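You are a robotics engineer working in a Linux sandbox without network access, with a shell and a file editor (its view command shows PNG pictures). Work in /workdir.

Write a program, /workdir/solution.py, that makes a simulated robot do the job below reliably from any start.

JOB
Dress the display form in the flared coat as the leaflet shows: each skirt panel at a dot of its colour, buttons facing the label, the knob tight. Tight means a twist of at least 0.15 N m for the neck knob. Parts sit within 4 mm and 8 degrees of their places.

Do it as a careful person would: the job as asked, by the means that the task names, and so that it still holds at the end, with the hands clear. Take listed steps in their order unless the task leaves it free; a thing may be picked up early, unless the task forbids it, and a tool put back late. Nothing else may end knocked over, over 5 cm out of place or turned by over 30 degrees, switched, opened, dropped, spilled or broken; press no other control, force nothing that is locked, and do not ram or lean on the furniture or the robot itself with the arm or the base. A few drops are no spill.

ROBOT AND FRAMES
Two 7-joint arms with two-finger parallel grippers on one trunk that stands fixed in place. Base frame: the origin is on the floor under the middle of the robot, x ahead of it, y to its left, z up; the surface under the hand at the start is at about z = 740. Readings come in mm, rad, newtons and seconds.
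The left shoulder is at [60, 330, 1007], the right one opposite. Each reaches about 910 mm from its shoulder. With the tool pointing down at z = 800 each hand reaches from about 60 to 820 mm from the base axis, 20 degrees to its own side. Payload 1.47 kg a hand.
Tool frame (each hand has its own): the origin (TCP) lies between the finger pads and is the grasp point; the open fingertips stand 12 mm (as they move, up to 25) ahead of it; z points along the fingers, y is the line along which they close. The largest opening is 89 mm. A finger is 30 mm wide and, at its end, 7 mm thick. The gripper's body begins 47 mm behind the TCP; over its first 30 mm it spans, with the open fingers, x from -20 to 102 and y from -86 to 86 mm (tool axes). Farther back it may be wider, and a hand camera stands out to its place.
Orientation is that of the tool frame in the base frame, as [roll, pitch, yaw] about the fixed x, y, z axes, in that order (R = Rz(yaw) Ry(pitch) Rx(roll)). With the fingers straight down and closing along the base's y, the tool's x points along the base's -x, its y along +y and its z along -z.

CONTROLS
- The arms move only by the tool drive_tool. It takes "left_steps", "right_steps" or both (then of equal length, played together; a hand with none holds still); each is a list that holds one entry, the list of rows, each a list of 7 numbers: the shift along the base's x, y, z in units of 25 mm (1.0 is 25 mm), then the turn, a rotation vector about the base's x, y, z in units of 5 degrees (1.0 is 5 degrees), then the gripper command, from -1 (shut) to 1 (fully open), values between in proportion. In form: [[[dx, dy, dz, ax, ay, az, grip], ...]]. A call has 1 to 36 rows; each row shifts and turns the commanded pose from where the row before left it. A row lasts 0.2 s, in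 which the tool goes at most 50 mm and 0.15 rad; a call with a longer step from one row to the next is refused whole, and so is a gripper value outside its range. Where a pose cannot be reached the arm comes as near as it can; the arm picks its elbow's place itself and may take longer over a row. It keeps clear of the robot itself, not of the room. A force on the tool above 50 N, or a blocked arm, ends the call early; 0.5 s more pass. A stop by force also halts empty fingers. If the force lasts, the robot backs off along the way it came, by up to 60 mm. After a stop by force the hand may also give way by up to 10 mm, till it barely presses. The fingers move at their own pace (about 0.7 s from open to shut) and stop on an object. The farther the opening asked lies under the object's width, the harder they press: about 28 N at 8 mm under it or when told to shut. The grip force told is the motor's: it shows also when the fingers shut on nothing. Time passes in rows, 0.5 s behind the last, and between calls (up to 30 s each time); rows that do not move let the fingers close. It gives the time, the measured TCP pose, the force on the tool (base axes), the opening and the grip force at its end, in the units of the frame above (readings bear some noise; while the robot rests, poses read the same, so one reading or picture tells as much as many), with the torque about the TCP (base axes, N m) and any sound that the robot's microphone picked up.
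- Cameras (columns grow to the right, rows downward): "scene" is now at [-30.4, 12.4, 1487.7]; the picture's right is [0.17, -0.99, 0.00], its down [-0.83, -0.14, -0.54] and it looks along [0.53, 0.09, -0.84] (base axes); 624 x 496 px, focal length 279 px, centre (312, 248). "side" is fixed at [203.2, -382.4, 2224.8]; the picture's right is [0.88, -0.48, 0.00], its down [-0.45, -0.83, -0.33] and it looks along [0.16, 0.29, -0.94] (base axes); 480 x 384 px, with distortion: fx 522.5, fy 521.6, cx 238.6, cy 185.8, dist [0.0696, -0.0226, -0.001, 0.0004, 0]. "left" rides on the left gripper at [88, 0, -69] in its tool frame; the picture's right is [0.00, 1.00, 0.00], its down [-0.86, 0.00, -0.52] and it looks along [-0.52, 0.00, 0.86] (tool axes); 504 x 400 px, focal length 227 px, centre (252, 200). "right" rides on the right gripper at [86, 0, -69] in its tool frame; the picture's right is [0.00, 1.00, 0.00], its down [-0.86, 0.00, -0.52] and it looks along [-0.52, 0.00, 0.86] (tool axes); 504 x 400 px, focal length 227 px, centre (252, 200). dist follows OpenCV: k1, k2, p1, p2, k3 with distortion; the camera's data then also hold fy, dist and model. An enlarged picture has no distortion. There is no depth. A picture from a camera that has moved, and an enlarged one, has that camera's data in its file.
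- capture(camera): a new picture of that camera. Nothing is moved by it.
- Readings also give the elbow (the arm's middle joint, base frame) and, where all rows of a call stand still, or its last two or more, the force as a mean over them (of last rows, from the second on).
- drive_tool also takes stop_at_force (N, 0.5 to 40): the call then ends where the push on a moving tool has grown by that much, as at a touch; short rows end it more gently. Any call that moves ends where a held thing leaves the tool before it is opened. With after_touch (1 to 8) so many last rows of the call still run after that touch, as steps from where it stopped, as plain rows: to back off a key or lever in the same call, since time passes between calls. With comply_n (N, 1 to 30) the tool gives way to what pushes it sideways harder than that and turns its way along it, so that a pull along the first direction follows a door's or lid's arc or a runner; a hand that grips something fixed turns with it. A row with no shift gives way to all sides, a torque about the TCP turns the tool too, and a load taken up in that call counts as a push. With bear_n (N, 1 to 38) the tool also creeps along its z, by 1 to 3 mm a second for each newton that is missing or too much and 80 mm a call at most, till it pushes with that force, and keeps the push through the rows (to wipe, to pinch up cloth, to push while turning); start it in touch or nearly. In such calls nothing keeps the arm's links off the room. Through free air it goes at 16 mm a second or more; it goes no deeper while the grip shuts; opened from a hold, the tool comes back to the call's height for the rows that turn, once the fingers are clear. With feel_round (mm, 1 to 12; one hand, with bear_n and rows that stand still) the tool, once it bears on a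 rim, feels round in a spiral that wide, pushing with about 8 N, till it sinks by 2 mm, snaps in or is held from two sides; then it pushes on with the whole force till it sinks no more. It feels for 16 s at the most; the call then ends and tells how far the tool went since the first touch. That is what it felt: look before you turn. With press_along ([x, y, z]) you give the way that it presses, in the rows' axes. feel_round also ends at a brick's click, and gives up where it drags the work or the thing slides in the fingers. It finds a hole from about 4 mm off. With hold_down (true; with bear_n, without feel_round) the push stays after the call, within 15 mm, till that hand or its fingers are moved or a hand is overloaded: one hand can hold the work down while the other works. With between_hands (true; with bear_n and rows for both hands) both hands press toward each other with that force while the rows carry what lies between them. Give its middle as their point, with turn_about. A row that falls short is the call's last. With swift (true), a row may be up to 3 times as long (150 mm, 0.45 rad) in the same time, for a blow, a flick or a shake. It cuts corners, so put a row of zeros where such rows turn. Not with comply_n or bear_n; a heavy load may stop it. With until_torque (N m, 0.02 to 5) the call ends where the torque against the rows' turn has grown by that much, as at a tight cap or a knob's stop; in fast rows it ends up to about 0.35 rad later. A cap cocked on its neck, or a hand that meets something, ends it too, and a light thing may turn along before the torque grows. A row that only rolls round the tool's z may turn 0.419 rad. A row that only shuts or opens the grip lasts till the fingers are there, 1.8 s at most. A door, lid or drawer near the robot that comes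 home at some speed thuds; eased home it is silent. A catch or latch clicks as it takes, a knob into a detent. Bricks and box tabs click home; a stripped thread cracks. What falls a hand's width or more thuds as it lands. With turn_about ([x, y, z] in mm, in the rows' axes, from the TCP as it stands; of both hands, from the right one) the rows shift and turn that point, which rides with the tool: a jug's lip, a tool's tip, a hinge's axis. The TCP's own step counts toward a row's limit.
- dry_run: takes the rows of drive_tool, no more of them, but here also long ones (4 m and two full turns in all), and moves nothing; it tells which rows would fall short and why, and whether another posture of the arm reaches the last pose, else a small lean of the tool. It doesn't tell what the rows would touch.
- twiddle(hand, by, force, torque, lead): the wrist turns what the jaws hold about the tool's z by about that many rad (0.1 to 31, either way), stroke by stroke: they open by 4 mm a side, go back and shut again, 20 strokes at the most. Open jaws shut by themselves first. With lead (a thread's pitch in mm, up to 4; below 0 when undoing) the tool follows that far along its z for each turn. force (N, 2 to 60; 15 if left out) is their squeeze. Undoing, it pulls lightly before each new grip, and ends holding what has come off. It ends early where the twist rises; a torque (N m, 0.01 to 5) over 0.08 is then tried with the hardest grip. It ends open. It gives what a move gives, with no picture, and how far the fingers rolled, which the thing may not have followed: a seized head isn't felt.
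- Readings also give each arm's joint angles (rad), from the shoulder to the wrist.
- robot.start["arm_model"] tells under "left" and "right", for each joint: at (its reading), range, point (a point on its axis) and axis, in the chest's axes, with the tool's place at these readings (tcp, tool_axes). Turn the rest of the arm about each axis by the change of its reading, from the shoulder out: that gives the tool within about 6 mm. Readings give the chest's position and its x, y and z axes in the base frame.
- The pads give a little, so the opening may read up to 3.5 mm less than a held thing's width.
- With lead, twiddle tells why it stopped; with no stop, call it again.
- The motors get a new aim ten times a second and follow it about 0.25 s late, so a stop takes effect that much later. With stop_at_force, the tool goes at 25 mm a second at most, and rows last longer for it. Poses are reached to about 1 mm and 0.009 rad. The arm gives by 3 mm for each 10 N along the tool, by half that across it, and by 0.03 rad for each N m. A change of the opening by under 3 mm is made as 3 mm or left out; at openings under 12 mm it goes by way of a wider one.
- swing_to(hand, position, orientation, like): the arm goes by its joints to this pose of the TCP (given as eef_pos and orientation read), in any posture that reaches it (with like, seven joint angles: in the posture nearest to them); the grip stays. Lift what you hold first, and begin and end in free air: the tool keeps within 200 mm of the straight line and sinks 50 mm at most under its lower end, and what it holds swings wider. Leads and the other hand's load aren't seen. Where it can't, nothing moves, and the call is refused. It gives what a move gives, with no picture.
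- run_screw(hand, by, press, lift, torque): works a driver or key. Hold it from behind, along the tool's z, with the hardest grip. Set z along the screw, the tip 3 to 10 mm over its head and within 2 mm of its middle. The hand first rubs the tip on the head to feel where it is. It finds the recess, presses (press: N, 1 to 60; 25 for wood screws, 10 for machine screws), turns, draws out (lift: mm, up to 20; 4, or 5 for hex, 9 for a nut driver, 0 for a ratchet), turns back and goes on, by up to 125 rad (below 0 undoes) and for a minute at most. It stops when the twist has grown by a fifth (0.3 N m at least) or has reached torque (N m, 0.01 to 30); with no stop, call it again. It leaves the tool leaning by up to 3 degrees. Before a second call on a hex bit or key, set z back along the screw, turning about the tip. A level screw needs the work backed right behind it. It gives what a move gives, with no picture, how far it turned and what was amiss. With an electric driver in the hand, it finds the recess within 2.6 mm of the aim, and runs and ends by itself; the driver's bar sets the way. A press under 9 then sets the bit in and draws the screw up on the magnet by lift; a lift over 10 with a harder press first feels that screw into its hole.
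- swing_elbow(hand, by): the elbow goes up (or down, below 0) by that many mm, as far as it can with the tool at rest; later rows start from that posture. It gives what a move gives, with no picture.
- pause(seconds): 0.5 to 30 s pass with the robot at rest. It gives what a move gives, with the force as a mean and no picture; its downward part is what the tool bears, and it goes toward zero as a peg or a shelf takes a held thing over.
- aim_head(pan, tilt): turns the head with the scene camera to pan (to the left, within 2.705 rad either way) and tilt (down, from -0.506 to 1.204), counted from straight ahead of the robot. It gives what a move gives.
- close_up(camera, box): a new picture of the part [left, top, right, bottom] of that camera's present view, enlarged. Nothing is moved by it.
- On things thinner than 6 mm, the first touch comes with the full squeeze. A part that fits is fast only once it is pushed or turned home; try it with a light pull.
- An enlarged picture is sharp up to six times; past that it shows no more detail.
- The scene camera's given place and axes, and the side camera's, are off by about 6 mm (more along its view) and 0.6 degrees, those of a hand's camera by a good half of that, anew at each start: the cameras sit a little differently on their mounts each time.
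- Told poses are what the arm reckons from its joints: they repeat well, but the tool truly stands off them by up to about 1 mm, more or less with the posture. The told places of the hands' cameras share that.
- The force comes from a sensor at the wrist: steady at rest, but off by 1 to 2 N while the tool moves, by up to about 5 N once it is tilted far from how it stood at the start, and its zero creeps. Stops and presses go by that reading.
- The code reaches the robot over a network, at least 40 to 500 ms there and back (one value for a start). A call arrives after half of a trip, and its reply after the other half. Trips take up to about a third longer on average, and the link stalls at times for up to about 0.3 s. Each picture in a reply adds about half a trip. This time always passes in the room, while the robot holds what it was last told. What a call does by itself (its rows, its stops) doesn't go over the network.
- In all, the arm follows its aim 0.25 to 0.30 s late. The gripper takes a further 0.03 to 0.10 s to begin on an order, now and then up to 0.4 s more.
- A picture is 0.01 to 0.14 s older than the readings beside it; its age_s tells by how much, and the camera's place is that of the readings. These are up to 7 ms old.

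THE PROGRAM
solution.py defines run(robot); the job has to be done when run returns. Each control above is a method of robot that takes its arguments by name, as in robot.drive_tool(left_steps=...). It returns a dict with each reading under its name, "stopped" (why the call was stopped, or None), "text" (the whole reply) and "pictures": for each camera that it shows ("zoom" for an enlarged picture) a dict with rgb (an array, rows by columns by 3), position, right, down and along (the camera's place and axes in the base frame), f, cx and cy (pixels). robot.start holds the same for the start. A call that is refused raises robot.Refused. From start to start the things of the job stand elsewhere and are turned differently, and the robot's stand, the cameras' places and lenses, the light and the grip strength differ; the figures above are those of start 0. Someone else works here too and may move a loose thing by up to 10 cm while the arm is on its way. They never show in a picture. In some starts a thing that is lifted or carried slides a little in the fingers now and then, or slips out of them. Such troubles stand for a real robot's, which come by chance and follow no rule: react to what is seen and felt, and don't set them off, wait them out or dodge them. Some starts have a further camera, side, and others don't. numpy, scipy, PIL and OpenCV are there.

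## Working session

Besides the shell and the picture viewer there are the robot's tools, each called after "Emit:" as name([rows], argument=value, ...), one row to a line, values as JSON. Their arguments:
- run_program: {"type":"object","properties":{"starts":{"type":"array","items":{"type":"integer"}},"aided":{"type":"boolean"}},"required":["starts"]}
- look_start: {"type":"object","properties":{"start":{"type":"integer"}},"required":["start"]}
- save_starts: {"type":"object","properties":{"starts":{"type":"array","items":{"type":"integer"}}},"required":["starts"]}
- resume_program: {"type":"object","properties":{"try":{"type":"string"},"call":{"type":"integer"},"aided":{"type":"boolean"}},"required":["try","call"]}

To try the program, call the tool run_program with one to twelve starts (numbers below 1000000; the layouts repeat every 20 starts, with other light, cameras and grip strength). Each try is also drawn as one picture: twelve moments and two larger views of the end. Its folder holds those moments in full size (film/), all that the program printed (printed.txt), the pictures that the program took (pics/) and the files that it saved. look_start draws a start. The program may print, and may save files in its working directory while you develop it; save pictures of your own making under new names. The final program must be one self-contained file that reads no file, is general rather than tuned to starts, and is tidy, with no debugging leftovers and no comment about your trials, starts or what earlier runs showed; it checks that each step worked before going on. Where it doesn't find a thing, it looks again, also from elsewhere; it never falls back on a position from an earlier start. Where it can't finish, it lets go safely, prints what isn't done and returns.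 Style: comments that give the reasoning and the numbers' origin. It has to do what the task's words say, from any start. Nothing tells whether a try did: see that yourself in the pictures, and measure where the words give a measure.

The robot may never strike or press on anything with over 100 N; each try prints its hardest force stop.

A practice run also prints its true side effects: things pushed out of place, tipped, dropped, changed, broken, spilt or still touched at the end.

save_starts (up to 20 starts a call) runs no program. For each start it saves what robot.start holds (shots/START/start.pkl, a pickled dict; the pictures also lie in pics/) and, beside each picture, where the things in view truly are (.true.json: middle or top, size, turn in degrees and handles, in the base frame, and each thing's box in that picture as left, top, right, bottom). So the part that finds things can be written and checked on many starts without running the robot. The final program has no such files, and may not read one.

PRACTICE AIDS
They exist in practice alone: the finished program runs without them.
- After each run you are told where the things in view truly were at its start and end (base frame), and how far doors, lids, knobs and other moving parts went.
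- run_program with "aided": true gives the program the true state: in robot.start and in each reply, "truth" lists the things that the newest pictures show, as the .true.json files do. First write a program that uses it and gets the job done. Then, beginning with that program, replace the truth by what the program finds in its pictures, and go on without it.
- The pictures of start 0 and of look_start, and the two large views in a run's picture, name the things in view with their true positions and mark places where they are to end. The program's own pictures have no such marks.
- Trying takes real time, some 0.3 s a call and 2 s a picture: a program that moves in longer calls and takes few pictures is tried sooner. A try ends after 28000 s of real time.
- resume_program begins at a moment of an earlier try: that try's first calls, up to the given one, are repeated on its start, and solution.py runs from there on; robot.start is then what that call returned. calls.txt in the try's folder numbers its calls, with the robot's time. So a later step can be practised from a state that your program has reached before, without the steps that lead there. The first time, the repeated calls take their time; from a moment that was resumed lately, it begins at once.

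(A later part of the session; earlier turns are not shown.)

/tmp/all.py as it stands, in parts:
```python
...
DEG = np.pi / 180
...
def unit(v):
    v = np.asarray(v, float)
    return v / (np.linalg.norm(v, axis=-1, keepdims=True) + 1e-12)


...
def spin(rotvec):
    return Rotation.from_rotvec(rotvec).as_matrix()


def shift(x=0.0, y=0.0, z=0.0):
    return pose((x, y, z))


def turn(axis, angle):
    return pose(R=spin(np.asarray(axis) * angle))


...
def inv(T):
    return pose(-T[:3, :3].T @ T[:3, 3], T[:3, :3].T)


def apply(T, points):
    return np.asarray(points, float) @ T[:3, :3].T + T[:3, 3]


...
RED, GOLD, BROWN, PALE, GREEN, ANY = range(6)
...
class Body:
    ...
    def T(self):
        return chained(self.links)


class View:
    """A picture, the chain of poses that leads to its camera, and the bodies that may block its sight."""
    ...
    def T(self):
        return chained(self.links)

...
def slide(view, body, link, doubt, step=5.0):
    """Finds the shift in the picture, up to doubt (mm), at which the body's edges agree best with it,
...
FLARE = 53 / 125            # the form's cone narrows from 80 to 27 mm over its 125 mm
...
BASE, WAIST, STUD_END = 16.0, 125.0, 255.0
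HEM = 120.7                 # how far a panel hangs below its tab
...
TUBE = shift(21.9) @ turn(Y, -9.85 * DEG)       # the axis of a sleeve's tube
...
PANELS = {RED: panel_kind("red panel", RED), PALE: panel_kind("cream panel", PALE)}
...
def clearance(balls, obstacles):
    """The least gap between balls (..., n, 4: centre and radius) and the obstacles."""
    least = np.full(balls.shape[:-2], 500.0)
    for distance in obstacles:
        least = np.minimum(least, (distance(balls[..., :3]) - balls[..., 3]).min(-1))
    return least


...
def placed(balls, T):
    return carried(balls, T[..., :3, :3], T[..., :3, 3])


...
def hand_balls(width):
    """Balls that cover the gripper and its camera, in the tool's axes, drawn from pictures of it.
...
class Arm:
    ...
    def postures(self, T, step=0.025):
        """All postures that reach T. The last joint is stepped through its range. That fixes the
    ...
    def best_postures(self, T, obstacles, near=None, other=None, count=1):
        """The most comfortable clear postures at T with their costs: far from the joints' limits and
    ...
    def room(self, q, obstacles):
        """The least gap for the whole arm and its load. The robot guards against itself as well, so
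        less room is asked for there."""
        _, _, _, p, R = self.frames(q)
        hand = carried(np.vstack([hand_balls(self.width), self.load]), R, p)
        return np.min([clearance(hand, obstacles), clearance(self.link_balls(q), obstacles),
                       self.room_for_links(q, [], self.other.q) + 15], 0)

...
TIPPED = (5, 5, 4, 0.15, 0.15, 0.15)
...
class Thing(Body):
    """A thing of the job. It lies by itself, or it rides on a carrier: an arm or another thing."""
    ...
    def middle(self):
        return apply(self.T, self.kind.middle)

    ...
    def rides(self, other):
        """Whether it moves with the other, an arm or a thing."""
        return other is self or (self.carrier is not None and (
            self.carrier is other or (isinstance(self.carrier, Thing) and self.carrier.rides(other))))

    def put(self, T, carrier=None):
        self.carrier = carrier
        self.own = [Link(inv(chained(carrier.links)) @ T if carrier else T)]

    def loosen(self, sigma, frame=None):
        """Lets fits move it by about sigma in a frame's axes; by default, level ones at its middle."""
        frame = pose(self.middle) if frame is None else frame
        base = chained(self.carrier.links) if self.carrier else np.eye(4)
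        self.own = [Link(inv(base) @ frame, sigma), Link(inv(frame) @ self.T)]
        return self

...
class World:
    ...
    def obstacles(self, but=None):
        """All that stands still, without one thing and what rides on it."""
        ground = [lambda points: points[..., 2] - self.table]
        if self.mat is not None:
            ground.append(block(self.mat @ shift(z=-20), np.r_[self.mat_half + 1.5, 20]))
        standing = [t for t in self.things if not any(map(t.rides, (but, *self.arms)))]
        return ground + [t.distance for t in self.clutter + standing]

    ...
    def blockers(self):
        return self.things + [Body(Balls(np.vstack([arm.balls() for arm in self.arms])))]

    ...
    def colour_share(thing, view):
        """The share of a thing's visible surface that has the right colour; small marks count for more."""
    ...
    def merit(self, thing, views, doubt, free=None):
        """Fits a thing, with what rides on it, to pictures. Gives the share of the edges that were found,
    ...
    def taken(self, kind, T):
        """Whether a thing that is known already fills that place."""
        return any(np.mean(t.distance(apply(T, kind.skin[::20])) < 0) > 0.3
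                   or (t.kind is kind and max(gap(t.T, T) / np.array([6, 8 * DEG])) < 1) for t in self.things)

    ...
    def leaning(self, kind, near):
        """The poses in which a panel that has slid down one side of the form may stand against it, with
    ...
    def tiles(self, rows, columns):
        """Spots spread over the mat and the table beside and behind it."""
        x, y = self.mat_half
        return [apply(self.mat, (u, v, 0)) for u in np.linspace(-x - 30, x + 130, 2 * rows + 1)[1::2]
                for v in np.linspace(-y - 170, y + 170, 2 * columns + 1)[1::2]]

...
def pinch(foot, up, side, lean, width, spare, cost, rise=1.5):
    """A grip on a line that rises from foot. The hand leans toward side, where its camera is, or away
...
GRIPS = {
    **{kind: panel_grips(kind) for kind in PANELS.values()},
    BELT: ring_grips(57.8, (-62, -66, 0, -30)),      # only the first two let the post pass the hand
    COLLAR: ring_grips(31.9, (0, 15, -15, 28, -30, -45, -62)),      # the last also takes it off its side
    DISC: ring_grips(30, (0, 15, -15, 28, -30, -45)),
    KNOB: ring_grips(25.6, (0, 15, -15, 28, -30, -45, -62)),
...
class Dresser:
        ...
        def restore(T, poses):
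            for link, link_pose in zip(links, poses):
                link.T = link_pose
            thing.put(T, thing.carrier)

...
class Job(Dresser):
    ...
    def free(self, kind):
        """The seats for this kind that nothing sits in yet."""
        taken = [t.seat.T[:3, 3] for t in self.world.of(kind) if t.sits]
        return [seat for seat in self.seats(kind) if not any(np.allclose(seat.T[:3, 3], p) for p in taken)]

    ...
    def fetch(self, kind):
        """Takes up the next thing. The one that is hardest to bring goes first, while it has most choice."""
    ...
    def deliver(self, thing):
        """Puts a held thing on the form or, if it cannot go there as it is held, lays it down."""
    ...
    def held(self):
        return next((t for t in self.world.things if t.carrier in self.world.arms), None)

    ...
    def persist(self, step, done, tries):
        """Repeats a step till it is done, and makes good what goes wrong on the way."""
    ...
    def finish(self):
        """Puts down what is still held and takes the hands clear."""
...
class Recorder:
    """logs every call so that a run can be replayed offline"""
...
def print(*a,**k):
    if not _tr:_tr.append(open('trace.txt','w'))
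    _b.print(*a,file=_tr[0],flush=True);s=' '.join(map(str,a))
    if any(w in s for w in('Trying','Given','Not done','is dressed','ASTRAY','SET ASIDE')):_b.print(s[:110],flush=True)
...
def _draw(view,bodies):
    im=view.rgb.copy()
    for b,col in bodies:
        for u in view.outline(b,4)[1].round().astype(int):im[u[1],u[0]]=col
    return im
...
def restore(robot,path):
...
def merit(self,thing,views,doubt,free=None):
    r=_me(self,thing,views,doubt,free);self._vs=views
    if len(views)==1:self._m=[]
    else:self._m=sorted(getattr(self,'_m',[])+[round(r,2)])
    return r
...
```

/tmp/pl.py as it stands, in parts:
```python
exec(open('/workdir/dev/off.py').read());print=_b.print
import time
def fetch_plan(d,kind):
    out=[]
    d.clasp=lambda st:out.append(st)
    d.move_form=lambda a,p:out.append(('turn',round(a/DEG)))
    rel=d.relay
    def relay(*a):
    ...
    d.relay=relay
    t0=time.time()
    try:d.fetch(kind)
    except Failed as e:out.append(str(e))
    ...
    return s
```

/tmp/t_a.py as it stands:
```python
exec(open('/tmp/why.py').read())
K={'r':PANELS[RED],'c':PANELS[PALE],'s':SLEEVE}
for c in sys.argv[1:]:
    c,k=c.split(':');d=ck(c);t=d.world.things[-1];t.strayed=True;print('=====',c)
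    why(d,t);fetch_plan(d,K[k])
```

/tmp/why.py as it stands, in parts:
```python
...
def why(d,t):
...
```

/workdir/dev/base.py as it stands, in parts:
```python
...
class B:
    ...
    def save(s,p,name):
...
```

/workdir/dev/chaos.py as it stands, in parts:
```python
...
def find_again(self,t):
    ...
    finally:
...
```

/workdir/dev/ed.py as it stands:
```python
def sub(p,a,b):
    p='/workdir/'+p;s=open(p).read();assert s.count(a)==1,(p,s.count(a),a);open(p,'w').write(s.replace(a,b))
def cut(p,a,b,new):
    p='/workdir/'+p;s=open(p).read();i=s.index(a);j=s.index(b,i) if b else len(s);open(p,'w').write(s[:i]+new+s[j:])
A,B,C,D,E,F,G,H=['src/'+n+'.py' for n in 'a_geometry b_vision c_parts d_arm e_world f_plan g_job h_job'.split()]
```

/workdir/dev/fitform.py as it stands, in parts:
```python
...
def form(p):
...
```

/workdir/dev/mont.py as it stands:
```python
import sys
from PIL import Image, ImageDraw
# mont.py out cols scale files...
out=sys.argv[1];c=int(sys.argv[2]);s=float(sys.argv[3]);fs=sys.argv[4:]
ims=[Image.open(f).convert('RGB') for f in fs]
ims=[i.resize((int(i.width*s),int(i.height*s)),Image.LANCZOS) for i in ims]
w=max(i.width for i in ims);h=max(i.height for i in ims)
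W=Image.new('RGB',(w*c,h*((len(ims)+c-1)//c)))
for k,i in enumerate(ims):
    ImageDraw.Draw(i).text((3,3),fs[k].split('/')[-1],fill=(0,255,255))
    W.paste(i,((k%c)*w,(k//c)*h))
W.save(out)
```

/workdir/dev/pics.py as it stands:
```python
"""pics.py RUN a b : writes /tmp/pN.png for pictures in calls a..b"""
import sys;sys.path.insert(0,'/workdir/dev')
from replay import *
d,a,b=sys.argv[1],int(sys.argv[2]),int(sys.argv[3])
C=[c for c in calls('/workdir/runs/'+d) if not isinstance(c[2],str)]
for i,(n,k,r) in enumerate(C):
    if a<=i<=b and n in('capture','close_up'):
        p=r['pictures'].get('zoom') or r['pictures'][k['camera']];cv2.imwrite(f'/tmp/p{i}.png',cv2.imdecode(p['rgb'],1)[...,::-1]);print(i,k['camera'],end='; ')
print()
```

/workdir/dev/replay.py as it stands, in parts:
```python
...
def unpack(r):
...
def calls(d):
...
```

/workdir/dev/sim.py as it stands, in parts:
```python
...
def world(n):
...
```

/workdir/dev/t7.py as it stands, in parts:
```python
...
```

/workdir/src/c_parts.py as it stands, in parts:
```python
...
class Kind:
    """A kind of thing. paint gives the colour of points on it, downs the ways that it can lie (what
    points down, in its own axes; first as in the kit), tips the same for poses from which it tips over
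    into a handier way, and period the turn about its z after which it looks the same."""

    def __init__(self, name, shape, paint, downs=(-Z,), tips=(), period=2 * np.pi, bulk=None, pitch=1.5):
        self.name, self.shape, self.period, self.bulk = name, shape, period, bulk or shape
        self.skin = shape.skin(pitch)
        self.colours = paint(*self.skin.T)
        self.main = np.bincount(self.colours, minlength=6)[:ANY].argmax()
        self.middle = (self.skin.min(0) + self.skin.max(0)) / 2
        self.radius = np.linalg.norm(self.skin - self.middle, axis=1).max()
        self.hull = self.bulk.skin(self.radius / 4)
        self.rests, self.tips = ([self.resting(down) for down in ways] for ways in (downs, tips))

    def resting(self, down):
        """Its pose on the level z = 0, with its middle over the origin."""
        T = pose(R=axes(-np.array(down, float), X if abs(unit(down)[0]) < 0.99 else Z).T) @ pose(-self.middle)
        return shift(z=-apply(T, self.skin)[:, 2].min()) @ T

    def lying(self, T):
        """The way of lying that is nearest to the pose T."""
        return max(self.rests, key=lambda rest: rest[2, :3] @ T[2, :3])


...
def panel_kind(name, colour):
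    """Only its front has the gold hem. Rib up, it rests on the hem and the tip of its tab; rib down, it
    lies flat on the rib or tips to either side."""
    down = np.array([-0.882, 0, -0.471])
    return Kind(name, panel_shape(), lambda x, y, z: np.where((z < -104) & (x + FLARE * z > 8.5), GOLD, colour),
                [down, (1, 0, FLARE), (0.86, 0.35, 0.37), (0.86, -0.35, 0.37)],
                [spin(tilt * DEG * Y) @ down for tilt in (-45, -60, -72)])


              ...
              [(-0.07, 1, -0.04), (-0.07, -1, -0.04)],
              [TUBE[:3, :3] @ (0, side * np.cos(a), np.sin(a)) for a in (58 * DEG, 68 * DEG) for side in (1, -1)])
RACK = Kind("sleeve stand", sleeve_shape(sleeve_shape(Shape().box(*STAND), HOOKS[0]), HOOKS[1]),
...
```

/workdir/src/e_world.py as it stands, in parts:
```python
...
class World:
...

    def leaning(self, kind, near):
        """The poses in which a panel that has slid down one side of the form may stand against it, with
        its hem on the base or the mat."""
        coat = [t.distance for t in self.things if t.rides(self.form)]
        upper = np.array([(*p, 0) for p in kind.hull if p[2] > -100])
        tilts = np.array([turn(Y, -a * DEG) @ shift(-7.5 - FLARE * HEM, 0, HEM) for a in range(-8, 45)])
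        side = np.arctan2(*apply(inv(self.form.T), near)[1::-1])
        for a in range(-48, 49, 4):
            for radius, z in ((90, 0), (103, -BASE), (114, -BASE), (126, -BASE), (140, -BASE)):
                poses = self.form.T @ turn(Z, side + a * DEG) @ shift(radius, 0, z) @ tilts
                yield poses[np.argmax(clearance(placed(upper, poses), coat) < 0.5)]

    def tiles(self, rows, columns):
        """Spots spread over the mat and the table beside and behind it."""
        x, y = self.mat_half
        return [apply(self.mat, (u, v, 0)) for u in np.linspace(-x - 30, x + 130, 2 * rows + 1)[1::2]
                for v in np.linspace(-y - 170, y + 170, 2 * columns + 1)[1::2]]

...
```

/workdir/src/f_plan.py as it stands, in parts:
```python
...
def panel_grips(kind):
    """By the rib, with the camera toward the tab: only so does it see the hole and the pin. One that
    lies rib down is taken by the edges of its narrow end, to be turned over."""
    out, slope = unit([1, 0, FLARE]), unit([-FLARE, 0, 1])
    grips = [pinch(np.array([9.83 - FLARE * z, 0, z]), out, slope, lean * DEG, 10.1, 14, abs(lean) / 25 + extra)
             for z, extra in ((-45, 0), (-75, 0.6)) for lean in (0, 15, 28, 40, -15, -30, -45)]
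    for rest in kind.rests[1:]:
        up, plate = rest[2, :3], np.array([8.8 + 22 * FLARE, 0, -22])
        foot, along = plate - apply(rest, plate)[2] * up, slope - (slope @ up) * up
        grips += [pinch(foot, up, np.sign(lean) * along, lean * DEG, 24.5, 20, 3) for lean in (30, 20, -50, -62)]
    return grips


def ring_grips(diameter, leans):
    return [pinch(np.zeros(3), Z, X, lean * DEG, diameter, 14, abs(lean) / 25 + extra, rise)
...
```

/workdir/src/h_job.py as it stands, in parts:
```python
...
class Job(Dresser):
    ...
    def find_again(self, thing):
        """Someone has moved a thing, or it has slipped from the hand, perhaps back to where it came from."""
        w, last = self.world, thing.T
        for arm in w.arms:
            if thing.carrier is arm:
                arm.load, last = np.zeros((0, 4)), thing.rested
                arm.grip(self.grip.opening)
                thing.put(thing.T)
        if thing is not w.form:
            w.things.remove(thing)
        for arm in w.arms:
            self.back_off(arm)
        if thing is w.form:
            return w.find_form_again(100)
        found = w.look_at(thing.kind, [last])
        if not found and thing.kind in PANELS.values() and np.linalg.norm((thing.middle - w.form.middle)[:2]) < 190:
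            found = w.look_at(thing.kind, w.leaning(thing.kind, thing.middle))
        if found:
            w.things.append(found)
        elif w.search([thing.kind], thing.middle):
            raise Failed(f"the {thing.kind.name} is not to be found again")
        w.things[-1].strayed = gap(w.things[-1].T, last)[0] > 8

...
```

```bash
cd /workdir; sed -n '/\[147 /,/\[306 /p' runs/032_start2/trace.txt | cut -c1-210 | grep -v "sight\|carried" | head -70
```

```text
[147 294s] SET ASIDE red panel
[147 294s] ASTRAY red panel [541. 266. 942.] left
[147 294s] checkpoint  347
[153] second look red panel 0.46 [527. 163. 828.] [0.04 0.04 1.  ] -> None [] 0
[157] second look red panel 0.71 [539. 320. 761.] [-0.8   0.43 -0.41] -> None [np.float64(0.6)] 60
[159] second look red panel 0.56 [581. 243. 761.] [-0.88 -0.18 -0.44] -> None [np.float64(0.45)] 60
[163] second look red panel 0.68 [540. 311. 758.] [-0.92 -0.2  -0.33] -> None [np.float64(0.62)] 60
[165] second look red panel 0.52 [568. 235. 763.] [-0.82 -0.46 -0.34] -> (array([571., 237., 767.]), array([-0.35,  0.88, -0.32])) [np.float64(0.92)] 24
[165 343s] FOUND red panel [571. 237. 767.] up [-0.35  0.88 -0.32]
[165 343s] checkpoint  405
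   truth [('panel', [570.0, 237.0, 767.0], 108), ('panel', [540.0, 323.0, 755.0], 62), ('panel', [606.0, 323.0, 755.0], 62), ('panel', [672.0, 323.0, 755.0], 62), ('panel', [408.0, -103.0, 755.0], 62), ('panel'
Looking again: the red panel has gone astray.
[166 343s] ASTRAY red panel [571. 237. 767.] None
[166 343s] checkpoint  410
[172] second look red panel 0.9 [571. 237. 767.] [-0.35  0.89 -0.31] -> (array([571., 236., 767.]), array([-0.35,  0.88, -0.31])) [np.float64(0.91)] 6
[172 358s] FOUND red panel [571. 236. 767.] up [-0.35  0.88 -0.31]
[172 358s] checkpoint  420
   truth [('panel', [570.0, 237.0, 767.0], 108), ('panel', [540.0, 323.0, 755.0], 62), ('panel', [606.0, 323.0, 755.0], 62), ('panel', [672.0, 323.0, 755.0], 62), ('panel', [408.0, -103.0, 755.0], 62), ('panel'
[179 368s] refit red panel 0.9 2 moved [-0.1 -0.2  0.2 -0.3  0.2  0.1]
[182 374s] take red panel left True cost 0.0 grip [0] w 10.1 F [ 0.1 -0.2 -0.1]
[185 376s] refit red panel 0.82 2 moved [ 0.2  0.2 -0.1  0.3 -0.2 -0.5]
[191 386s] refit red panel 0.89 1 moved [-0.5  0.  -0.4 -0.1  0.1  0.1]
[193 388s] refit red panel 0.86 1 moved [-0.1 -0.   0.   0.  -0.1  0. ]
[195 389s] refit red panel 0.89 1 moved [-0.  -0.  -0.   0.1 -0.  -0. ]
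[197 390s] refit red panel 0.86 1 moved [ 0.2  0.   0.1 -0.  -0.3 -0.1]
[199 393s] refit red panel 0.85 1 moved [-0.1 -0.  -0.   0.1 -0.3  0. ]
[202 396s] refit red panel 0.95 1 moved [ 0.  -0.  -1.8 -0.3  3.1  0.2]
[202 396s] INSPECT red panel True [-0.1 -0.4 -0.5  0.   0.3  0.3] form [560.4 109.9 764.7] 179.7
[202 396s] checkpoint  460
[208 405s] refit red panel 0.93 2 moved [ 1.1  0.7 -0.2 -0.5  0.7  0.1]
[211 412s] take red panel left True cost 0.0 grip [0] w 10.1 F [0.5 0.  0.2]
[214 414s] refit red panel 0.37 1 moved [-2.5  0.1 -2.1  0.8 -1.8 -1. ]
[214 414s] refit red panel 0.37 2 moved [-2.5  0.1 -2.1  0.8 -1.8 -1. ]
Trying again: the red panel is not to be made out in the hand.
[217 420s] refit red panel 0.84 2 moved [ 1.7  0.   1.2 -0.4  1.   0.6]
[221 436s] refit red panel 0.9 1 moved [-0.1  0.1 -0.4 -0.3 -0.1  0.3]
[224 438s] refit red panel 0.9 2 moved [ 0.1  0.   0.1  0.1  0.3 -0.1]
[227 442s] refit red panel 0.91 2 moved [ 0.1  0.  -0.   0.1 -0.  -0.3]
[230 445s] refit red panel 0.96 1 moved [ 0.4 -0.1 -1.3 -0.4  2.5  0.5]
[230 445s] INSPECT red panel True [ 0.2 -0.  -0.5  0.1  0.2 -0.2] form [560.2 110.2 764.7] 180.0
[230 445s] checkpoint  519
[238 468s] take form left True cost 0.0 grip [0] w 6.8 F [-0.8 -0.2  0.5]
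[248]    stopped: row 10 (left hand): the force on the tool changed by as much as  [-2.6  2.2 -3.9]
[253 493s] FORM turned 144 [560.3 111.3 764.8] -35.8
[259 514s] refit red panel 0.91 2 moved [ 0.   0.1  0.6 -0.1  0.2 -0.2]
[262 520s] take red panel left True cost 0.0 grip [0] w 10.1 F [-0.2 -0.2  0.7]
[265 522s] refit red panel 0.88 2 moved [-0.6  0.1 -0.3  0.1 -0.1 -0.1]
[272 531s] refit red panel 0.89 2 moved [ 0.  -0.2  0.3 -0.1  0.2  0.4]
[275 534s] refit red panel 0.91 2 moved [-0.6 -0.  -0.5  0.2  0.  -0.1]
[278 538s] refit red panel 0.89 2 moved [ 0.3 -0.2  0.3 -0.1 -0.1  0.2]
[282 541s] refit red panel 0.95 2 moved [-0.2  0.1 -1.7  0.   2.8 -0. ]
[282 541s] INSPECT red panel True [ 0.4  0.5 -0.3 -0.   0.4  0.2] form [560.4 110.5 764.6] -36.1
[282 541s] checkpoint  631
Looking again: the red panel has gone astray.
[282 541s] ASTRAY red panel [571. 236. 767.] None
[282 541s] checkpoint  636
[290] second look red panel 0.54 [541. 164. 827.] [0.09 0.04 1.  ] -> None [] 0
[295] second look red panel 0.95 [571. 264. 762.] [-0.92 -0.03 -0.39] -> (array([572., 264., 760.]), array([-0.92, -0.  , -0.39])) [np.float64(0.9)] 10
[295 568s] FOUND red panel [572. 264. 760.] up [-0.92 -0.   -0.39]
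[295 568s] checkpoint  659
   truth [('panel', [572.0, 264.0, 760.0], 113), ('panel', [408.0, -103.0, 755.0], 62), ('panel', [474.0, -103.0, 755.0], 62), ('panel', [540.0, -103.0, 755.0], 62), ('panel', [606.0, -103.0, 755.0], 62), ('pan
Looking again: the red panel has gone astray.
[296 568s] ASTRAY red panel [572. 264. 760.] None
[296 568s] checkpoint  664
[300] second look red panel 0.91 [572. 264. 759.] [-0.92  0.01 -0.38] -> (array([572., 264., 760.]), array([-0.92, -0.  , -0.39])) [np.float64(0.89)] 6
[300 579s] FOUND red panel [572. 264. 760.] up [-0.92 -0.   -0.39]
[300 579s] checkpoint  671
   truth [('panel', [572.0, 264.0, 760.0], 113), ('panel', [408.0, -103.0, 755.0], 62), ('panel', [474.0, -103.0, 755.0], 62), ('panel', [540.0, -103.0, 755.0], 62), ('panel', [606.0, -103.0, 755.0], 62), ('pan
Looking again: the red panel has gone astray.
[301 579s] ASTRAY red panel [572. 264. 760.] None
```

```bash
cd /workdir; python3 /tmp/t_a.py 032_start2/ck0301.pkl:r | sed 's/np.float64//g'; ls runs/032_start2/o02[7-9]* runs/032_start2/o03[0]*
```

```text
===== 032_start2/ck0301.pkl
red panel [572. 264. 760.] [-0.92 -0.   -0.39] [ 0.61 -0.69 -0.39]
  relay None None
red panel the red panel has gone astray 3 s
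runs/032_start2/o0272_sight.jpg
runs/032_start2/o0275_sight.jpg
runs/032_start2/o0278_sight.jpg
runs/032_start2/o0282_inspect.jpg
runs/032_start2/o0295_second.jpg
runs/032_start2/o0300_second.jpg
runs/032_start2/o0305_second.jpg
```

```bash
cd /workdir; cat > /tmp/t_b.py <<'E'
exec(open('/tmp/why.py').read())
d=ck(sys.argv[1]);w=d.world;t=w.things[-1];obs=w.obstacles(but=t)
print(w.mat[:3,3],w.mat_half,w.form.T[:3,3],[(i+2+len(w.clutter),x.kind.name,x.middle.round()) for i,x in enumerate(w.things)])
print('low',apply(t.T,t.kind.skin)[:,2].min())
for arm in w.arms:
 for i,g in enumerate(GRIPS[t.kind]):
    tool=t.T@g.T
    n=len(arm.postures(tool))
    if not n or tool[2,2]>0:continue
    B=placed(hand_balls(g.opening),tool)
    cl=[round(float(clearance(B,[o])),1) for o in obs]
    print(arm.name,i,n,tool[:3,2].round(2),'min',min(cl),'obs',int(np.argmin(cl)),'best',len(arm.best_postures(tool,obs,other=Arm.REST)),'up',len(arm.postures(shift(z=45)@tool)),'back',len(arm.postures(tool@shift(z=-45))))
E
python3 /tmp/t_b.py 032_start2/ck0301.pkl
```

```text
[540.   110.   748.83] [178.5 438.5] [560.4  110.48 764.64] [(4, 'form', array([560., 110., 884.])), (5, 'sleeve stand', array([620., 475., 808.])), (6, 'red panel', array([544., 160., 830.])), (7, 'red panel', array([603., 141., 830.])), (8, 'red panel', array([602.,  79., 830.])), (9, 'cream panel', array([ 407., -103.,  755.])), (10, 'cream panel', array([ 473., -103.,  755.])), (11, 'cream panel', array([ 604., -102.,  755.])), (12, 'cream panel', array([ 671., -102.,  755.])), (13, 'cream panel', array([ 539., -103.,  755.])), (14, 'belt', array([ 583., -320.,  755.])), (15, 'bodice', array([500., 465., 799.])), (16, 'collar', array([ 351., -191.,  754.])), (17, 'neck disc', array([ 365., -258.,  757.])), (18, 'knob',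 array([ 695., -237.,  762.])), (19, 'sleeve', array([620., 507., 815.])), (20, 'sleeve', array([620., 443., 815.])), (21, 'red panel', array([544.,  61., 830.])), (22, 'red panel', array([572., 264., 760.]))]
low 748.3981836239141
left 14 99 [-0.33  0.37 -0.87] min -7.3 obs 4 best 1 up 111 back 104
left 15 103 [-0.23  0.25 -0.94] min -5.0 obs 6 best 1 up 111 back 109
left 18 115 [-0.1   0.57 -0.81] min -31.0 obs 4 best 0 up 123 back 118
left 19 167 [ 0.02  0.47 -0.88] min -21.4 obs 7 best 0 up 170 back 127
left 20 62 [-0.34  0.72 -0.61] min -39.2 obs 4 best 0 up 72 back 0
left 22 94 [-0.56  0.17 -0.81] min -6.5 obs 1 best 1 up 91 back 0
left 23 96 [-0.47  0.03 -0.88] min -6.6 obs 1 best 1 up 114 back 113
right 18 90 [-0.1   0.57 -0.81] min -31.0 obs 4 best 0 up 95 back 92
right 19 96 [ 0.02  0.47 -0.88] min -21.4 obs 7 best 0 up 105 back 102
```

View /workdir/runs/032_start2/o0300_second.jpg

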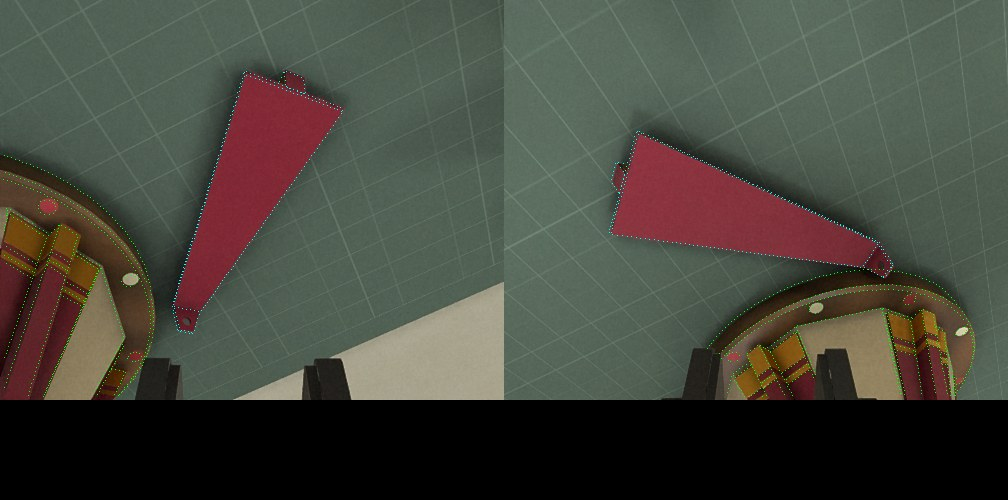

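```bash
cd /workdir; sed -n '/CHAOS/,$p' runs/032_start4/trace.txt | cut -c1-200 | head -30; python3 dev/pics.py 032_start4 521 528; ls /tmp/p52*; for r in 0 16; do grep -E "CHAOS|FOUND|LAID|truth" runs/032_start$r/trace.txt | cut -c1-140; done
```

```text
CHAOS drop sleeve [ 603.  -57. 1005.] [0.05 0.06 1.  ]
Trying again: chaos drop.
Looking again: the sleeve has gone astray.
[520 1039s] ASTRAY sleeve [ 604.  -57. 1005.] left
[520 1039s] checkpoint  1155
[531] second look sleeve 0.68 [396. -15. 758.] [0.72 0.68 0.14] -> None [np.float64(0.42)] 60
[533] second look sleeve 0.62 [392. -41. 751.] [0.1  0.99 0.07] -> None [np.float64(0.45)] 60
[539] second look sleeve 0.67 [929. -46. 746.] [0.19 0.97 0.17] -> None [np.float64(0.28)] 55
[545] second look sleeve 0.62 [960. -52. 744.] [ 0.24 -0.96 -0.14] -> None [np.float64(0.42)] 110
[554] second look sleeve 0.7 [393. 304. 754.] [0.71 0.67 0.19] -> None [np.float64(0.6)] 60
[556] second look sleeve 0.61 [391. 300. 753.] [0.48 0.85 0.21] -> None [np.float64(0.48)] 60
[563] second look sleeve 0.58 [949.  78. 752.] [ 0.05 -1.   -0.01] -> None [np.float64(0.39)] 60
[565] second look sleeve 0.56 [952. 180. 757.] [0.39 0.9  0.19] -> None [np.float64(0.42)] 60
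[572] second look sleeve 0.64 [ 394. -319.  751.] [0.77 0.47 0.44] -> None [np.float64(0.48)] 60
[574] second look sleeve 0.57 [ 402. -312.  752.] [-0.69 -0.72 -0.07] -> None [np.float64(0.45)] 60
[579] second look sleeve 0.54 [ 602. -434.  760.] [-0.67 -0.73 -0.09] -> None [np.float64(0.44)] 60
[581] second look sleeve 0.51 [ 773. -381.  759.] [-0.62  0.78 -0.07] -> None [np.float64(0.38)] 60
[587] second look sleeve 0.6 [434. 644. 749.] [0.06 0.99 0.08] -> None [np.float64(0.37)] 58
[589] second look sleeve 0.53 [388. 491. 758.] [ 0.04 -1.    0.09] -> None [np.float64(0.35)] 60
[595] second look sleeve 0.57 [598. 474. 756.] [-0.02 -0.99  0.17] -> None [np.float64(0.39)] 55
[598] second look sleeve 0.49 [919. 644. 747.] [-0.08  0.99  0.08] -> None [np.float64(0.39)] 60
[607] second look sleeve 0.8 [656. -28. 760.] [ 0.03 -1.    0.07] -> None [np.float64(0.45)] 55
[614] second look sleeve 0.58 [400.  33. 756.] [-0.46 -0.87 -0.18] -> None [np.float64(0.57)] 60
[626] second look sleeve 0.52 [768.  31. 762.] [-0.44  0.83 -0.34] -> None [np.float64(0.4)] 55
[633] second look sleeve 0.49 [861. -71. 752.] [-0.09 -0.99  0.09] -> None [np.float64(0.42)] 60
[648] second look sleeve 0.56 [401. -30. 749.] [-0.23  0.97  0.01] -> None [np.float64(0.57)] 60
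[653] second look sleeve 0.44 [395. 298. 760.] [0.08 0.97 0.22] -> None [np.float64(0.61)] 60
[657] second look sleeve 0.64 [904. 200. 750.] [0.08 1.   0.05] -> None [np.float64(0.55)] 60
[662] second look sleeve 0.56 [926.  12. 743.] [0.06 0.99 0.1 ] -> None [np.float64(0.43)] 60
[670] second look sleeve 0.66 [ 374. -330.  776.] [ 0.74  0.65 -0.18] -> None [np.float64(0.55)] 60
524 left; 
/tmp/p524.png
CHAOS drop red panel [477. 300. 855.] [ 1.   -0.03 -0.09]
[67 149s] FOUND red panel [481. 301. 768.] up [ 0.91 -0.04  0.41]
   truth [('panel', [481.0, 301.0, 769.0], 66), ('panel', [424.0, 323.0, 755.0], 62), ('panel', [490.0, 323.0, 755.0], 62), ('panel', [556.0
CHAOS drop red panel [496. 362. 983.] [ 0.09 -0.64  0.76]
[119 231s] FOUND red panel [519. 393. 762.] up [0.93 0.04 0.37]
   truth [('panel', [519.0, 393.0, 763.0], 69), ('panel', [490.0, 323.0, 755.0], 62), ('panel', [556.0, 323.0, 755.0], 62), ('panel', [622.0
CHAOS drop cream panel [496. -44. 830.] [0.68 0.07 0.73]
[322 570s] FOUND cream panel [501. -39. 774.] up [ 0.88 -0.04  0.47]
   truth [('panel', [358.0, -103.0, 755.0], 62), ('panel', [424.0, -103.0, 755.0], 62), ('panel', [490.0, -103.0, 755.0], 62), ('panel', [49
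CHAOS drop cream panel [383. -92. 813.] [ 0.75 -0.3   0.6 ]
[372 650s] FOUND cream panel [385. -87. 756.] up [0.89 0.05 0.46]
   truth [('panel', [385.0, -86.0, 756.0], 63), ('panel', [424.0, -103.0, 755.0], 62), ('panel', [490.0, -103.0, 755.0], 62), ('panel', [622
CHAOS drop red panel [712. 310. 899.] [0.8  0.02 0.6 ]
[57 148s] FOUND red panel [710. 301. 754.] up [0.88 0.   0.47]
   truth [('panel', [458.0, 323.0, 755.0], 62), ('panel', [524.0, 323.0, 755.0], 62), ('panel', [590.0, 323.0, 755.0], 62), ('panel', [656.0
CHAOS drop red panel [552. 311. 893.] [0.46 0.28 0.84]
[104 225s] FOUND red panel [565. 329. 769.] up [ 0.85 -0.34  0.39]
   truth [('panel', [458.0, 323.0, 755.0], 62), ('panel', [524.0, 323.0, 755.0], 62), ('panel', [590.0, 323.0, 755.0], 62), ('panel', [565.0
CHAOS drop knob [ 618. -146.  806.] [0.15 0.1  0.98]
[667 1339s] FOUND knob [ 615. -146.  763.] up [ 0.01 -0.    1.  ]
   truth []
[685 1377s] LAID knob [437. 119. 762.] None
```

```bash
cd /workdir; cat dev/t9.py dev/rec.py; python3 dev/pics.py 031_start0 94 104; python3 dev/pics.py 031_start12 307 330
```

```text
exec(open('/workdir/dev/t7.py').read().split('def run')[0])
def run(robot):
    robot=Recorder(robot);d=restore(robot,'/workdir/runs/021_start0/ck0250.pkl');w=d.world;d.home=w.form.T
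    t=w.of(DISC)[0];t.put(w.form.T@t.seat.T,w.form);t.loosen(SETTLED,t.T)
    d.fill(KNOB)
    for a in w.arms:w.park(a)
import pickle,time as _time
from PIL import Image
np.set_printoptions(precision=2,suppress=True,linewidth=170)
class Recorder:
    """logs every call so that a run can be replayed offline"""
    def __init__(s,robot):
        s.r=robot;s.start=robot.start;s.Refused=robot.Refused;s.f=open('log.pkl','wb');pickle.dump(s.pack(robot.start),s.f);s.n=0
    def pack(s,r):
        r=dict(r);r['pictures']={k:{**p,'rgb':cv2.imencode('.png',p['rgb'])[1]} for k,p in r.get('pictures',{}).items()};return r
    def __getattr__(s,name):
        def f(**k):
            s.n+=1
            try:r=getattr(s.r,name)(**k)
            except s.Refused as e:
                s.n-=1;pickle.dump((name,k,str(e)),s.f);s.f.flush();raise
            pickle.dump((name,k,s.pack(r)),s.f);s.f.flush();return r
        return f
import builtins as _b
_tr=[]
def print(*a,**k):
    if not _tr:_tr.append(open('trace.txt','w'))
    _b.print(*a,file=_tr[0],flush=True);s=' '.join(map(str,a))
    if any(w in s for w in('Trying','Given','Not done','is dressed','ASTRAY','SET ASIDE')):_b.print(s[:110],flush=True)
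97 left; 101 left; 103 left; 
309 right; 311 right; 313 right; 316 right; 318 right; 320 right; 322 right; 324 right; 326 right; 328 right; 330 right; 
```

View /tmp/p524.png

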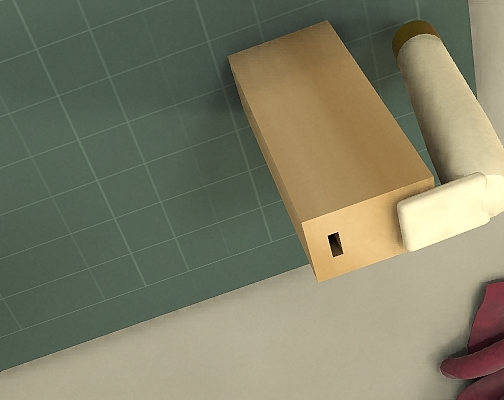

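```bash
cd /workdir; python3 dev/pics.py 032_start4 525 534; python3 dev/mont.py /tmp/m.png 3 1 $(ls /tmp/p529.png /tmp/p53[0-3].png 2>/dev/null | head -2) /tmp/p97.png /tmp/p101.png /tmp/p326.png /tmp/p328.png
```

```text
529 right; 531 right; 533 right; 
```

View /tmp/m.png

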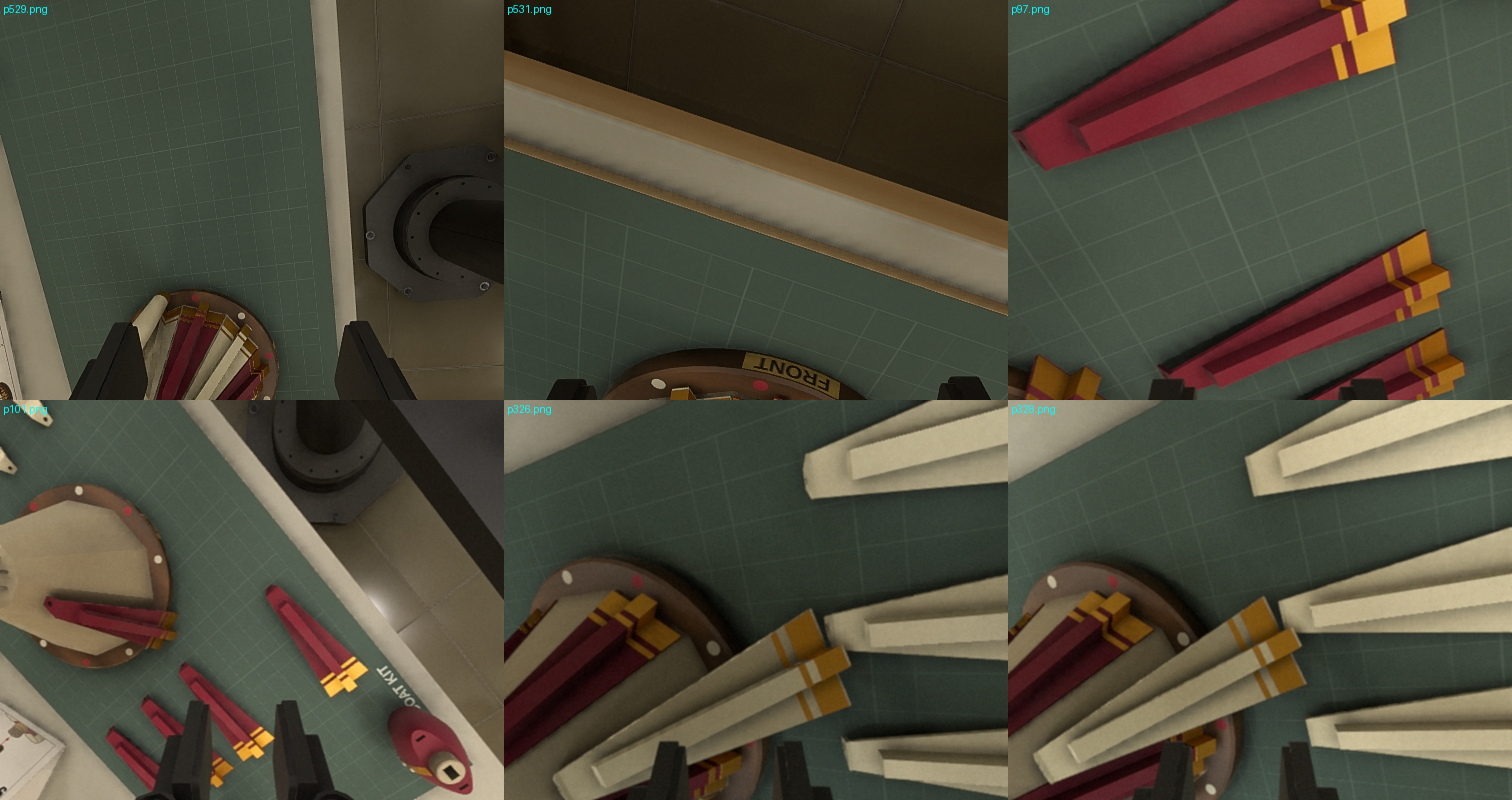

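```bash
cd /workdir; python3 - <<'E'
exec(open('/workdir/dev/ed.py').read())
cut(C,'''    """A kind of thing. paint''','''        self.skin =''','''    """A kind of thing. paint gives the colour of points on it, downs the ways that it can lie (what
    points down, in its own axes; first as in the kit), tips the same for poses from which it tips over
    into a handier way, stances the poses in which it stands on end on the origin, and period the turn
    about its z after which it looks the same."""

    def __init__(self, name, shape, paint, downs=(-Z,), tips=(), stances=(), period=2 * np.pi, bulk=None, pitch=1.5):
        self.name, self.shape, self.stances, self.period, self.bulk = name, shape, stances, period, bulk or shape
''')
sub(C,'''                [spin(tilt * DEG * Y) @ down for tilt in (-45, -60, -72)])''','''                [spin(tilt * DEG * Y) @ down for tilt in (-45, -60, -72)],
                [turn(Y, np.arctan(FLARE)) @ shift(-7.5 - FLARE * HEM, 0, HEM)])''')
sub(C,'''for a in (58 * DEG, 68 * DEG) for side in (1, -1)])''','''for a in (58 * DEG, 68 * DEG) for side in (1, -1)],
              [turn(Z, a * DEG) @ shift(z=98) @ inv(TUBE) for a in range(0, 360, 45)])''')
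cut(E,'''    def leaning(self''','''    def tiles(''','''    def leaning(self, kind, near):
        """The poses in which a long thing that has slid down one side of the form may stand against it, with
        its foot on the base or the mat. Each is tilted till its upper part touches."""
        coat = [t.distance for t in self.things if t.rides(self.form)]
        side = np.arctan2(*apply(inv(self.form.T), near)[1::-1])
        for stance in kind.stances:
            upper = np.array([(*p, 0) for p in kind.hull if apply(stance, p)[2] > 20])
            tilts = np.array([turn(Y, -a * DEG) @ stance for a in range(8, 70)])
            for a in range(-48, 49, 4):
                for radius, z in ((90, 0), (99, 0), (105, -BASE), (114, -BASE), (126, -BASE), (140, -BASE)):
                    poses = self.form.T @ turn(Z, side + a * DEG) @ shift(radius, 0, z) @ tilts
                    yield poses[np.argmax(clearance(placed(upper, poses), coat) < 0.5)]

''')
sub(H,"if not found and thing.kind in PANELS.values() and np","if not found and thing.kind.stances and np")
cut(F,'''    """By the rib, with the camera''','''    return grips


def ring_grips''','''    """By the rib, with the camera toward the tab: only so does it see the hole and the pin. One that
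    lies rib down is taken by its edges: at the narrow end to be turned over, or where there is room."""
    out, slope = unit([1, 0, FLARE]), unit([-FLARE, 0, 1])
    grips = [pinch(np.array([9.83 - FLARE * z, 0, z]), out, slope, lean * DEG, 10.1, 14, abs(lean) / 25 + extra)
             for z, extra in ((-45, 0), (-75, 0.6)) for lean in (0, 15, 28, 40, -15, -30, -45)]
    for rest in kind.rests[1:]:
        for z, width, leans, cost in ((-22, 24.5, (30, 20, -50, -62), 3), (-85, 42, (0, 30, -30), 5)):
            up, plate = rest[2, :3], np.array([8.8 - FLARE * z, 0, z])
            foot, along = plate - apply(rest, plate)[2] * up, slope - (slope @ up) * up
            ways = [(1, np.sign(lean) * along, lean) for lean in leans]
            grips += [pinch(foot, up, way * along, lean * DEG, width, 20, cost)
                      for lean in leans for way in ((np.sign(lean),) if z == -22 else (1, -1))]
''')
sub(F,"            ways = [(1, np.sign(lean) * along, lean) for lean in leans]\n","")
E
cat > dev/t11.py <<'E'
# resume from a checkpoint and recover
def run(robot):
    robot=Recorder(robot);d=restore(robot,'/workdir/runs/'+CK);w=d.world
    t=d.held() or w.things[-1];kind=t.kind;d.grip=GRIPS[kind][0];d.meant=np.zeros(3);n=len(d.free(kind))
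    d.find_again(t)
    try:d.persist(lambda: d.deliver(d.held()) if d.held() else d.fetch(kind),lambda:len(d.free(kind))<n-MORE,12)
    except Failed as e:print('Given up',e)
    d.finish()
E
cat > /tmp/t_c.py <<'E'
exec(open('/tmp/why.py').read())
from replay import calls,unpack
def view_of(d,run,n):
    cs=[c for c in calls('/workdir/runs/'+run) if not isinstance(c[2],str)]
    name,kw,r=cs[n];r=unpack(r);d.rig.now.update(r);arm=d.rig.arms[kw['camera']]
    pic=r['pictures'].get('zoom') or r['pictures'][kw['camera']]
    return View(pic,arm.links+[arm.mount],d.world.blockers(),d.world.casts[kw['camera']])
for run,c,n in (('031_start0',93,101),('031_start12',306,326),('032_start4',520,529)):
    d=ck(f'{run}/ck{c:04d}.pkl');w=d.world;t=d.held();t.put(t.T);w.things.remove(t);t0=time.time()
    P=list(w.leaning(t.kind,t.middle));v=view_of(d,run,n)
    things=[Thing(t.kind,T).loosen(TIPPED) for T in P];sc=[w.colour_share(x,v) for x in things];print(run,len(P),time.time()-t0)
    for i in np.argsort(sc)[::-1][:12]:
        x=things[i];slide(v,x,x.own[0],8);m=w.merit(x,[v],4);print(round(sc[i],2),round(m,2),x.middle.round(),x.T[2,:3].round(2),w.taken(t.kind,x.T))
E
python3 /tmp/t_c.py; python3 /tmp/t_a.py 032_start2/ck0301.pkl:r | sed 's/np.float64//g'
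```

```text
031_start0 150 0.6457898616790771
1.0 0.0 [500. 179. 806.] [0.14 0.02 0.99] False
0.74 0.2 [502. 180. 806.] [0.07 0.01 1.  ] False
0.7 0.27 [504. 173. 825.] [0.05 0.01 1.  ] False
0.58 0.29 [505. 170. 826.] [-0.03  0.01  1.  ] False
0.53 0.22 [508. 178. 822.] [0.17 0.1  0.98] False
0.5 0.0 [477. 171. 806.] [ 0.15 -0.05  0.99] False
0.5 0.14 [511. 186. 804.] [ 0.18 -0.04  0.98] False
0.41 0.17 [509. 175. 826.] [-0.01  0.11  0.99] False
0.4 0.32 [504. 172. 825.] [-0.02  0.01  1.  ] False
0.36 0.15 [508. 174. 824.] [-0.05 -0.08  1.  ] False
0.34 0.24 [509. 176. 821.] [0.08 0.13 0.99] False
0.33 0.0 [511. 182. 806.] [ 0.07 -0.06  1.  ] False
===== 032_start2/ck0301.pkl
red panel [572. 264. 760.] [-0.92 -0.   -0.39] [ 0.61 -0.69 -0.39]
18 left 224 clear 4.2 8.5 1.0 [(0.3), (0.3), (0.3)] to [[], [], [], [], []]
19 left 221 clear 4.2 8.5 1.0 [(0.3), (0.3), (0.3)] to [[], [], [], [], []]
20 left 116 clear 4.9 8.0 2.1 [(0.7), (0.7), (1.1)] to [[], [], [], [], []]
21 left 356 clear 4.9 8.6 2.1 [(0.0), (0.0), (0.0)] to [[], [], [], [], []]
22 left 340 clear 4.9 8.6 2.1 [(0.0), (0.0), (0.0)] to [[], [], [], [], []]
23 left 90 clear 4.9 8.0 2.1 [(1.4), (3.0), (3.2)] to [[], [], [], [], []]
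  relay 16.4 (array([422.,  21., 880.]), array([-0.18,  0.  ,  0.98]))
red panel ('left', (0.7), [20], 0) 19 sTraceback (most recent call last):
  File "/tmp/t_c.py", line 9, in <module>
    d=ck(f'{run}/ck{c:04d}.pkl');w=d.world;t=d.held();t.put(t.T);w.things.remove(t);t0=time.time()
                                                      ^^^^^
AttributeError: 'NoneType' object has no attribute 'put'
```

```bash
cd /workdir; grep -n -B3 -A3 "ASTRAY" runs/031_start12/trace.txt | cut -c1-150 | head -40; cat > /tmp/t_c.py <<'E'
exec(open('/tmp/why.py').read())
from replay import calls,unpack
def view_of(d,run,n):
    cs=[c for c in calls('/workdir/runs/'+run) if not isinstance(c[2],str)]
    name,kw,r=cs[n];r=unpack(r);d.rig.now.update(r);arm=d.rig.arms[kw['camera']]
    pic=r['pictures'].get('zoom') or r['pictures'][kw['camera']]
    return View(pic,arm.links+[arm.mount],d.world.blockers(),d.world.casts[kw['camera']])
ims=[]
for run,c,n in (('031_start0',93,101),('031_start12',306,326),('032_start4',520,529)):
    d=ck(f'{run}/ck{c:04d}.pkl');w=d.world;t=d.held() or [x for x in w.things if x.kind is PANELS[PALE] and x.middle[2]>790][0];t.put(t.T);w.things.remove(t);t0=time.time()
    P=list(w.leaning(t.kind,t.middle));v=view_of(d,run,n)
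    things=[Thing(t.kind,T).loosen(TIPPED) for T in P];sc=[w.colour_share(x,v) for x in things];print(run,t.middle.round(),len(P),time.time()-t0)
    ims.append(cv2.resize(_draw(v,[(w.form,(0,255,0))]+[(things[i],(0,255,255)) for i in np.argsort(sc)[::-1][:2]]),None,fx=1,fy=1))
    for i in np.argsort(sc)[::-1][:6]:
        x=things[i];m0=x.middle.round();slide(v,x,x.own[0],8);m=w.merit(x,[v],4);print(round(sc[i],2),m0,round(m,2),x.middle.round(),x.T[2,:3].round(2),w.taken(t.kind,x.T))
Image.fromarray(np.hstack(ims)).save('/tmp/m.png')
E
python3 /tmp/t_c.py
```

```text
83-CHAOS drop cream panel [ 387. -212.  843.] [0.67 0.18 0.72]
84-Trying again: chaos drop.
85-Looking again: the cream panel has gone astray.
86:[245 461s] ASTRAY cream panel [ 387. -212.  842.] left
87-[245 461s] checkpoint  624
88-[256] second look cream panel 0.95 [ 391. -203.  758.] [ 0.89 -0.    0.46] -> (array([ 391., -202.,  756.]), array([ 0.88, -0.02,  0.47])) [np.floa
89-[256 481s] FOUND cream panel [ 391. -202.  756.] up [ 0.88 -0.02  0.47]
--
111-   carried: strays(direct) 0 dq 2.3
112-[304]    stopped: row 18 (right hand): the force on the tool changed by as much as [-0.4 -0.3 -0.3]
113-[306 574s] SET ASIDE cream panel
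114:[306 574s] ASTRAY cream panel [ 442. -411.  744.] None
115-[306 574s] checkpoint  743
116-[313] second look cream panel 0.69 [ 300. -250.  763.] [-0.84  0.44 -0.32] -> None [np.float64(0.37)] 60
117-[316] second look cream panel 0.6 [ 300. -337.  763.] [-0.85 -0.43 -0.32] -> None [np.float64(0.54)] 60
031_start0 [488. 182. 913.] 150 0.5894877910614014
1.0 [499. 179. 806.] 0.0 [500. 179. 806.] [0.14 0.02 0.99] False
0.74 [504. 180. 806.] 0.2 [502. 180. 806.] [0.07 0.01 1.  ] False
0.7 [500. 173. 822.] 0.27 [504. 173. 825.] [0.05 0.01 1.  ] False
0.58 [501. 169. 824.] 0.29 [505. 170. 826.] [-0.03  0.01  1.  ] False
0.53 [505. 174. 822.] 0.22 [508. 178. 822.] [0.17 0.1  0.98] False
0.5 [476. 171. 806.] 0.0 [477. 171. 806.] [ 0.15 -0.05  0.99] False
031_start12 [468. -71. 831.] 150 0.7763388156890869
0.0 [ 499. -136.  798.] 0.0 [ 499. -136.  798.] [0.31 0.   0.95] False
0.0 [ 500. -127.  802.] 0.0 [ 500. -127.  802.] [0.23 0.   0.97] False
0.0 [ 501. -121.  806.] 0.0 [ 501. -121.  806.] [0.12 0.   0.99] False
0.0 [ 501. -116.  808.] 0.0 [ 501. -116.  808.] [0.05 0.   1.  ] False
0.0 [ 502. -109.  823.] 0.0 [ 502. -109.  823.] [0.07 0.   1.  ] False
0.0 [ 503. -105.  826.] 0.0 [ 503. -105.  826.] [-0.02  0.    1.  ] False
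032_start4 [ 604.  -57. 1005.] 1200 11.90895414352417
0.0 [675. -14. 788.] 0.0 [675. -14. 788.] [0.28 0.43 0.86] False
0.0 [668. -10. 793.] 0.0 [668. -10. 793.] [0.19 0.34 0.92] False
0.0 [661.  -7. 796.] 0.0 [661.  -7. 796.] [0.11 0.28 0.95] False
0.0 [656.  -5. 798.] 0.0 [656.  -5. 798.] [0.07 0.23 0.97] False
0.0 [651.  -2. 814.] 0.0 [651.  -2. 814.] [0.07 0.23 0.97] False
0.0 [646.   1. 816.] 0.0 [646.   1. 816.] [0.02 0.18 0.98] False
```

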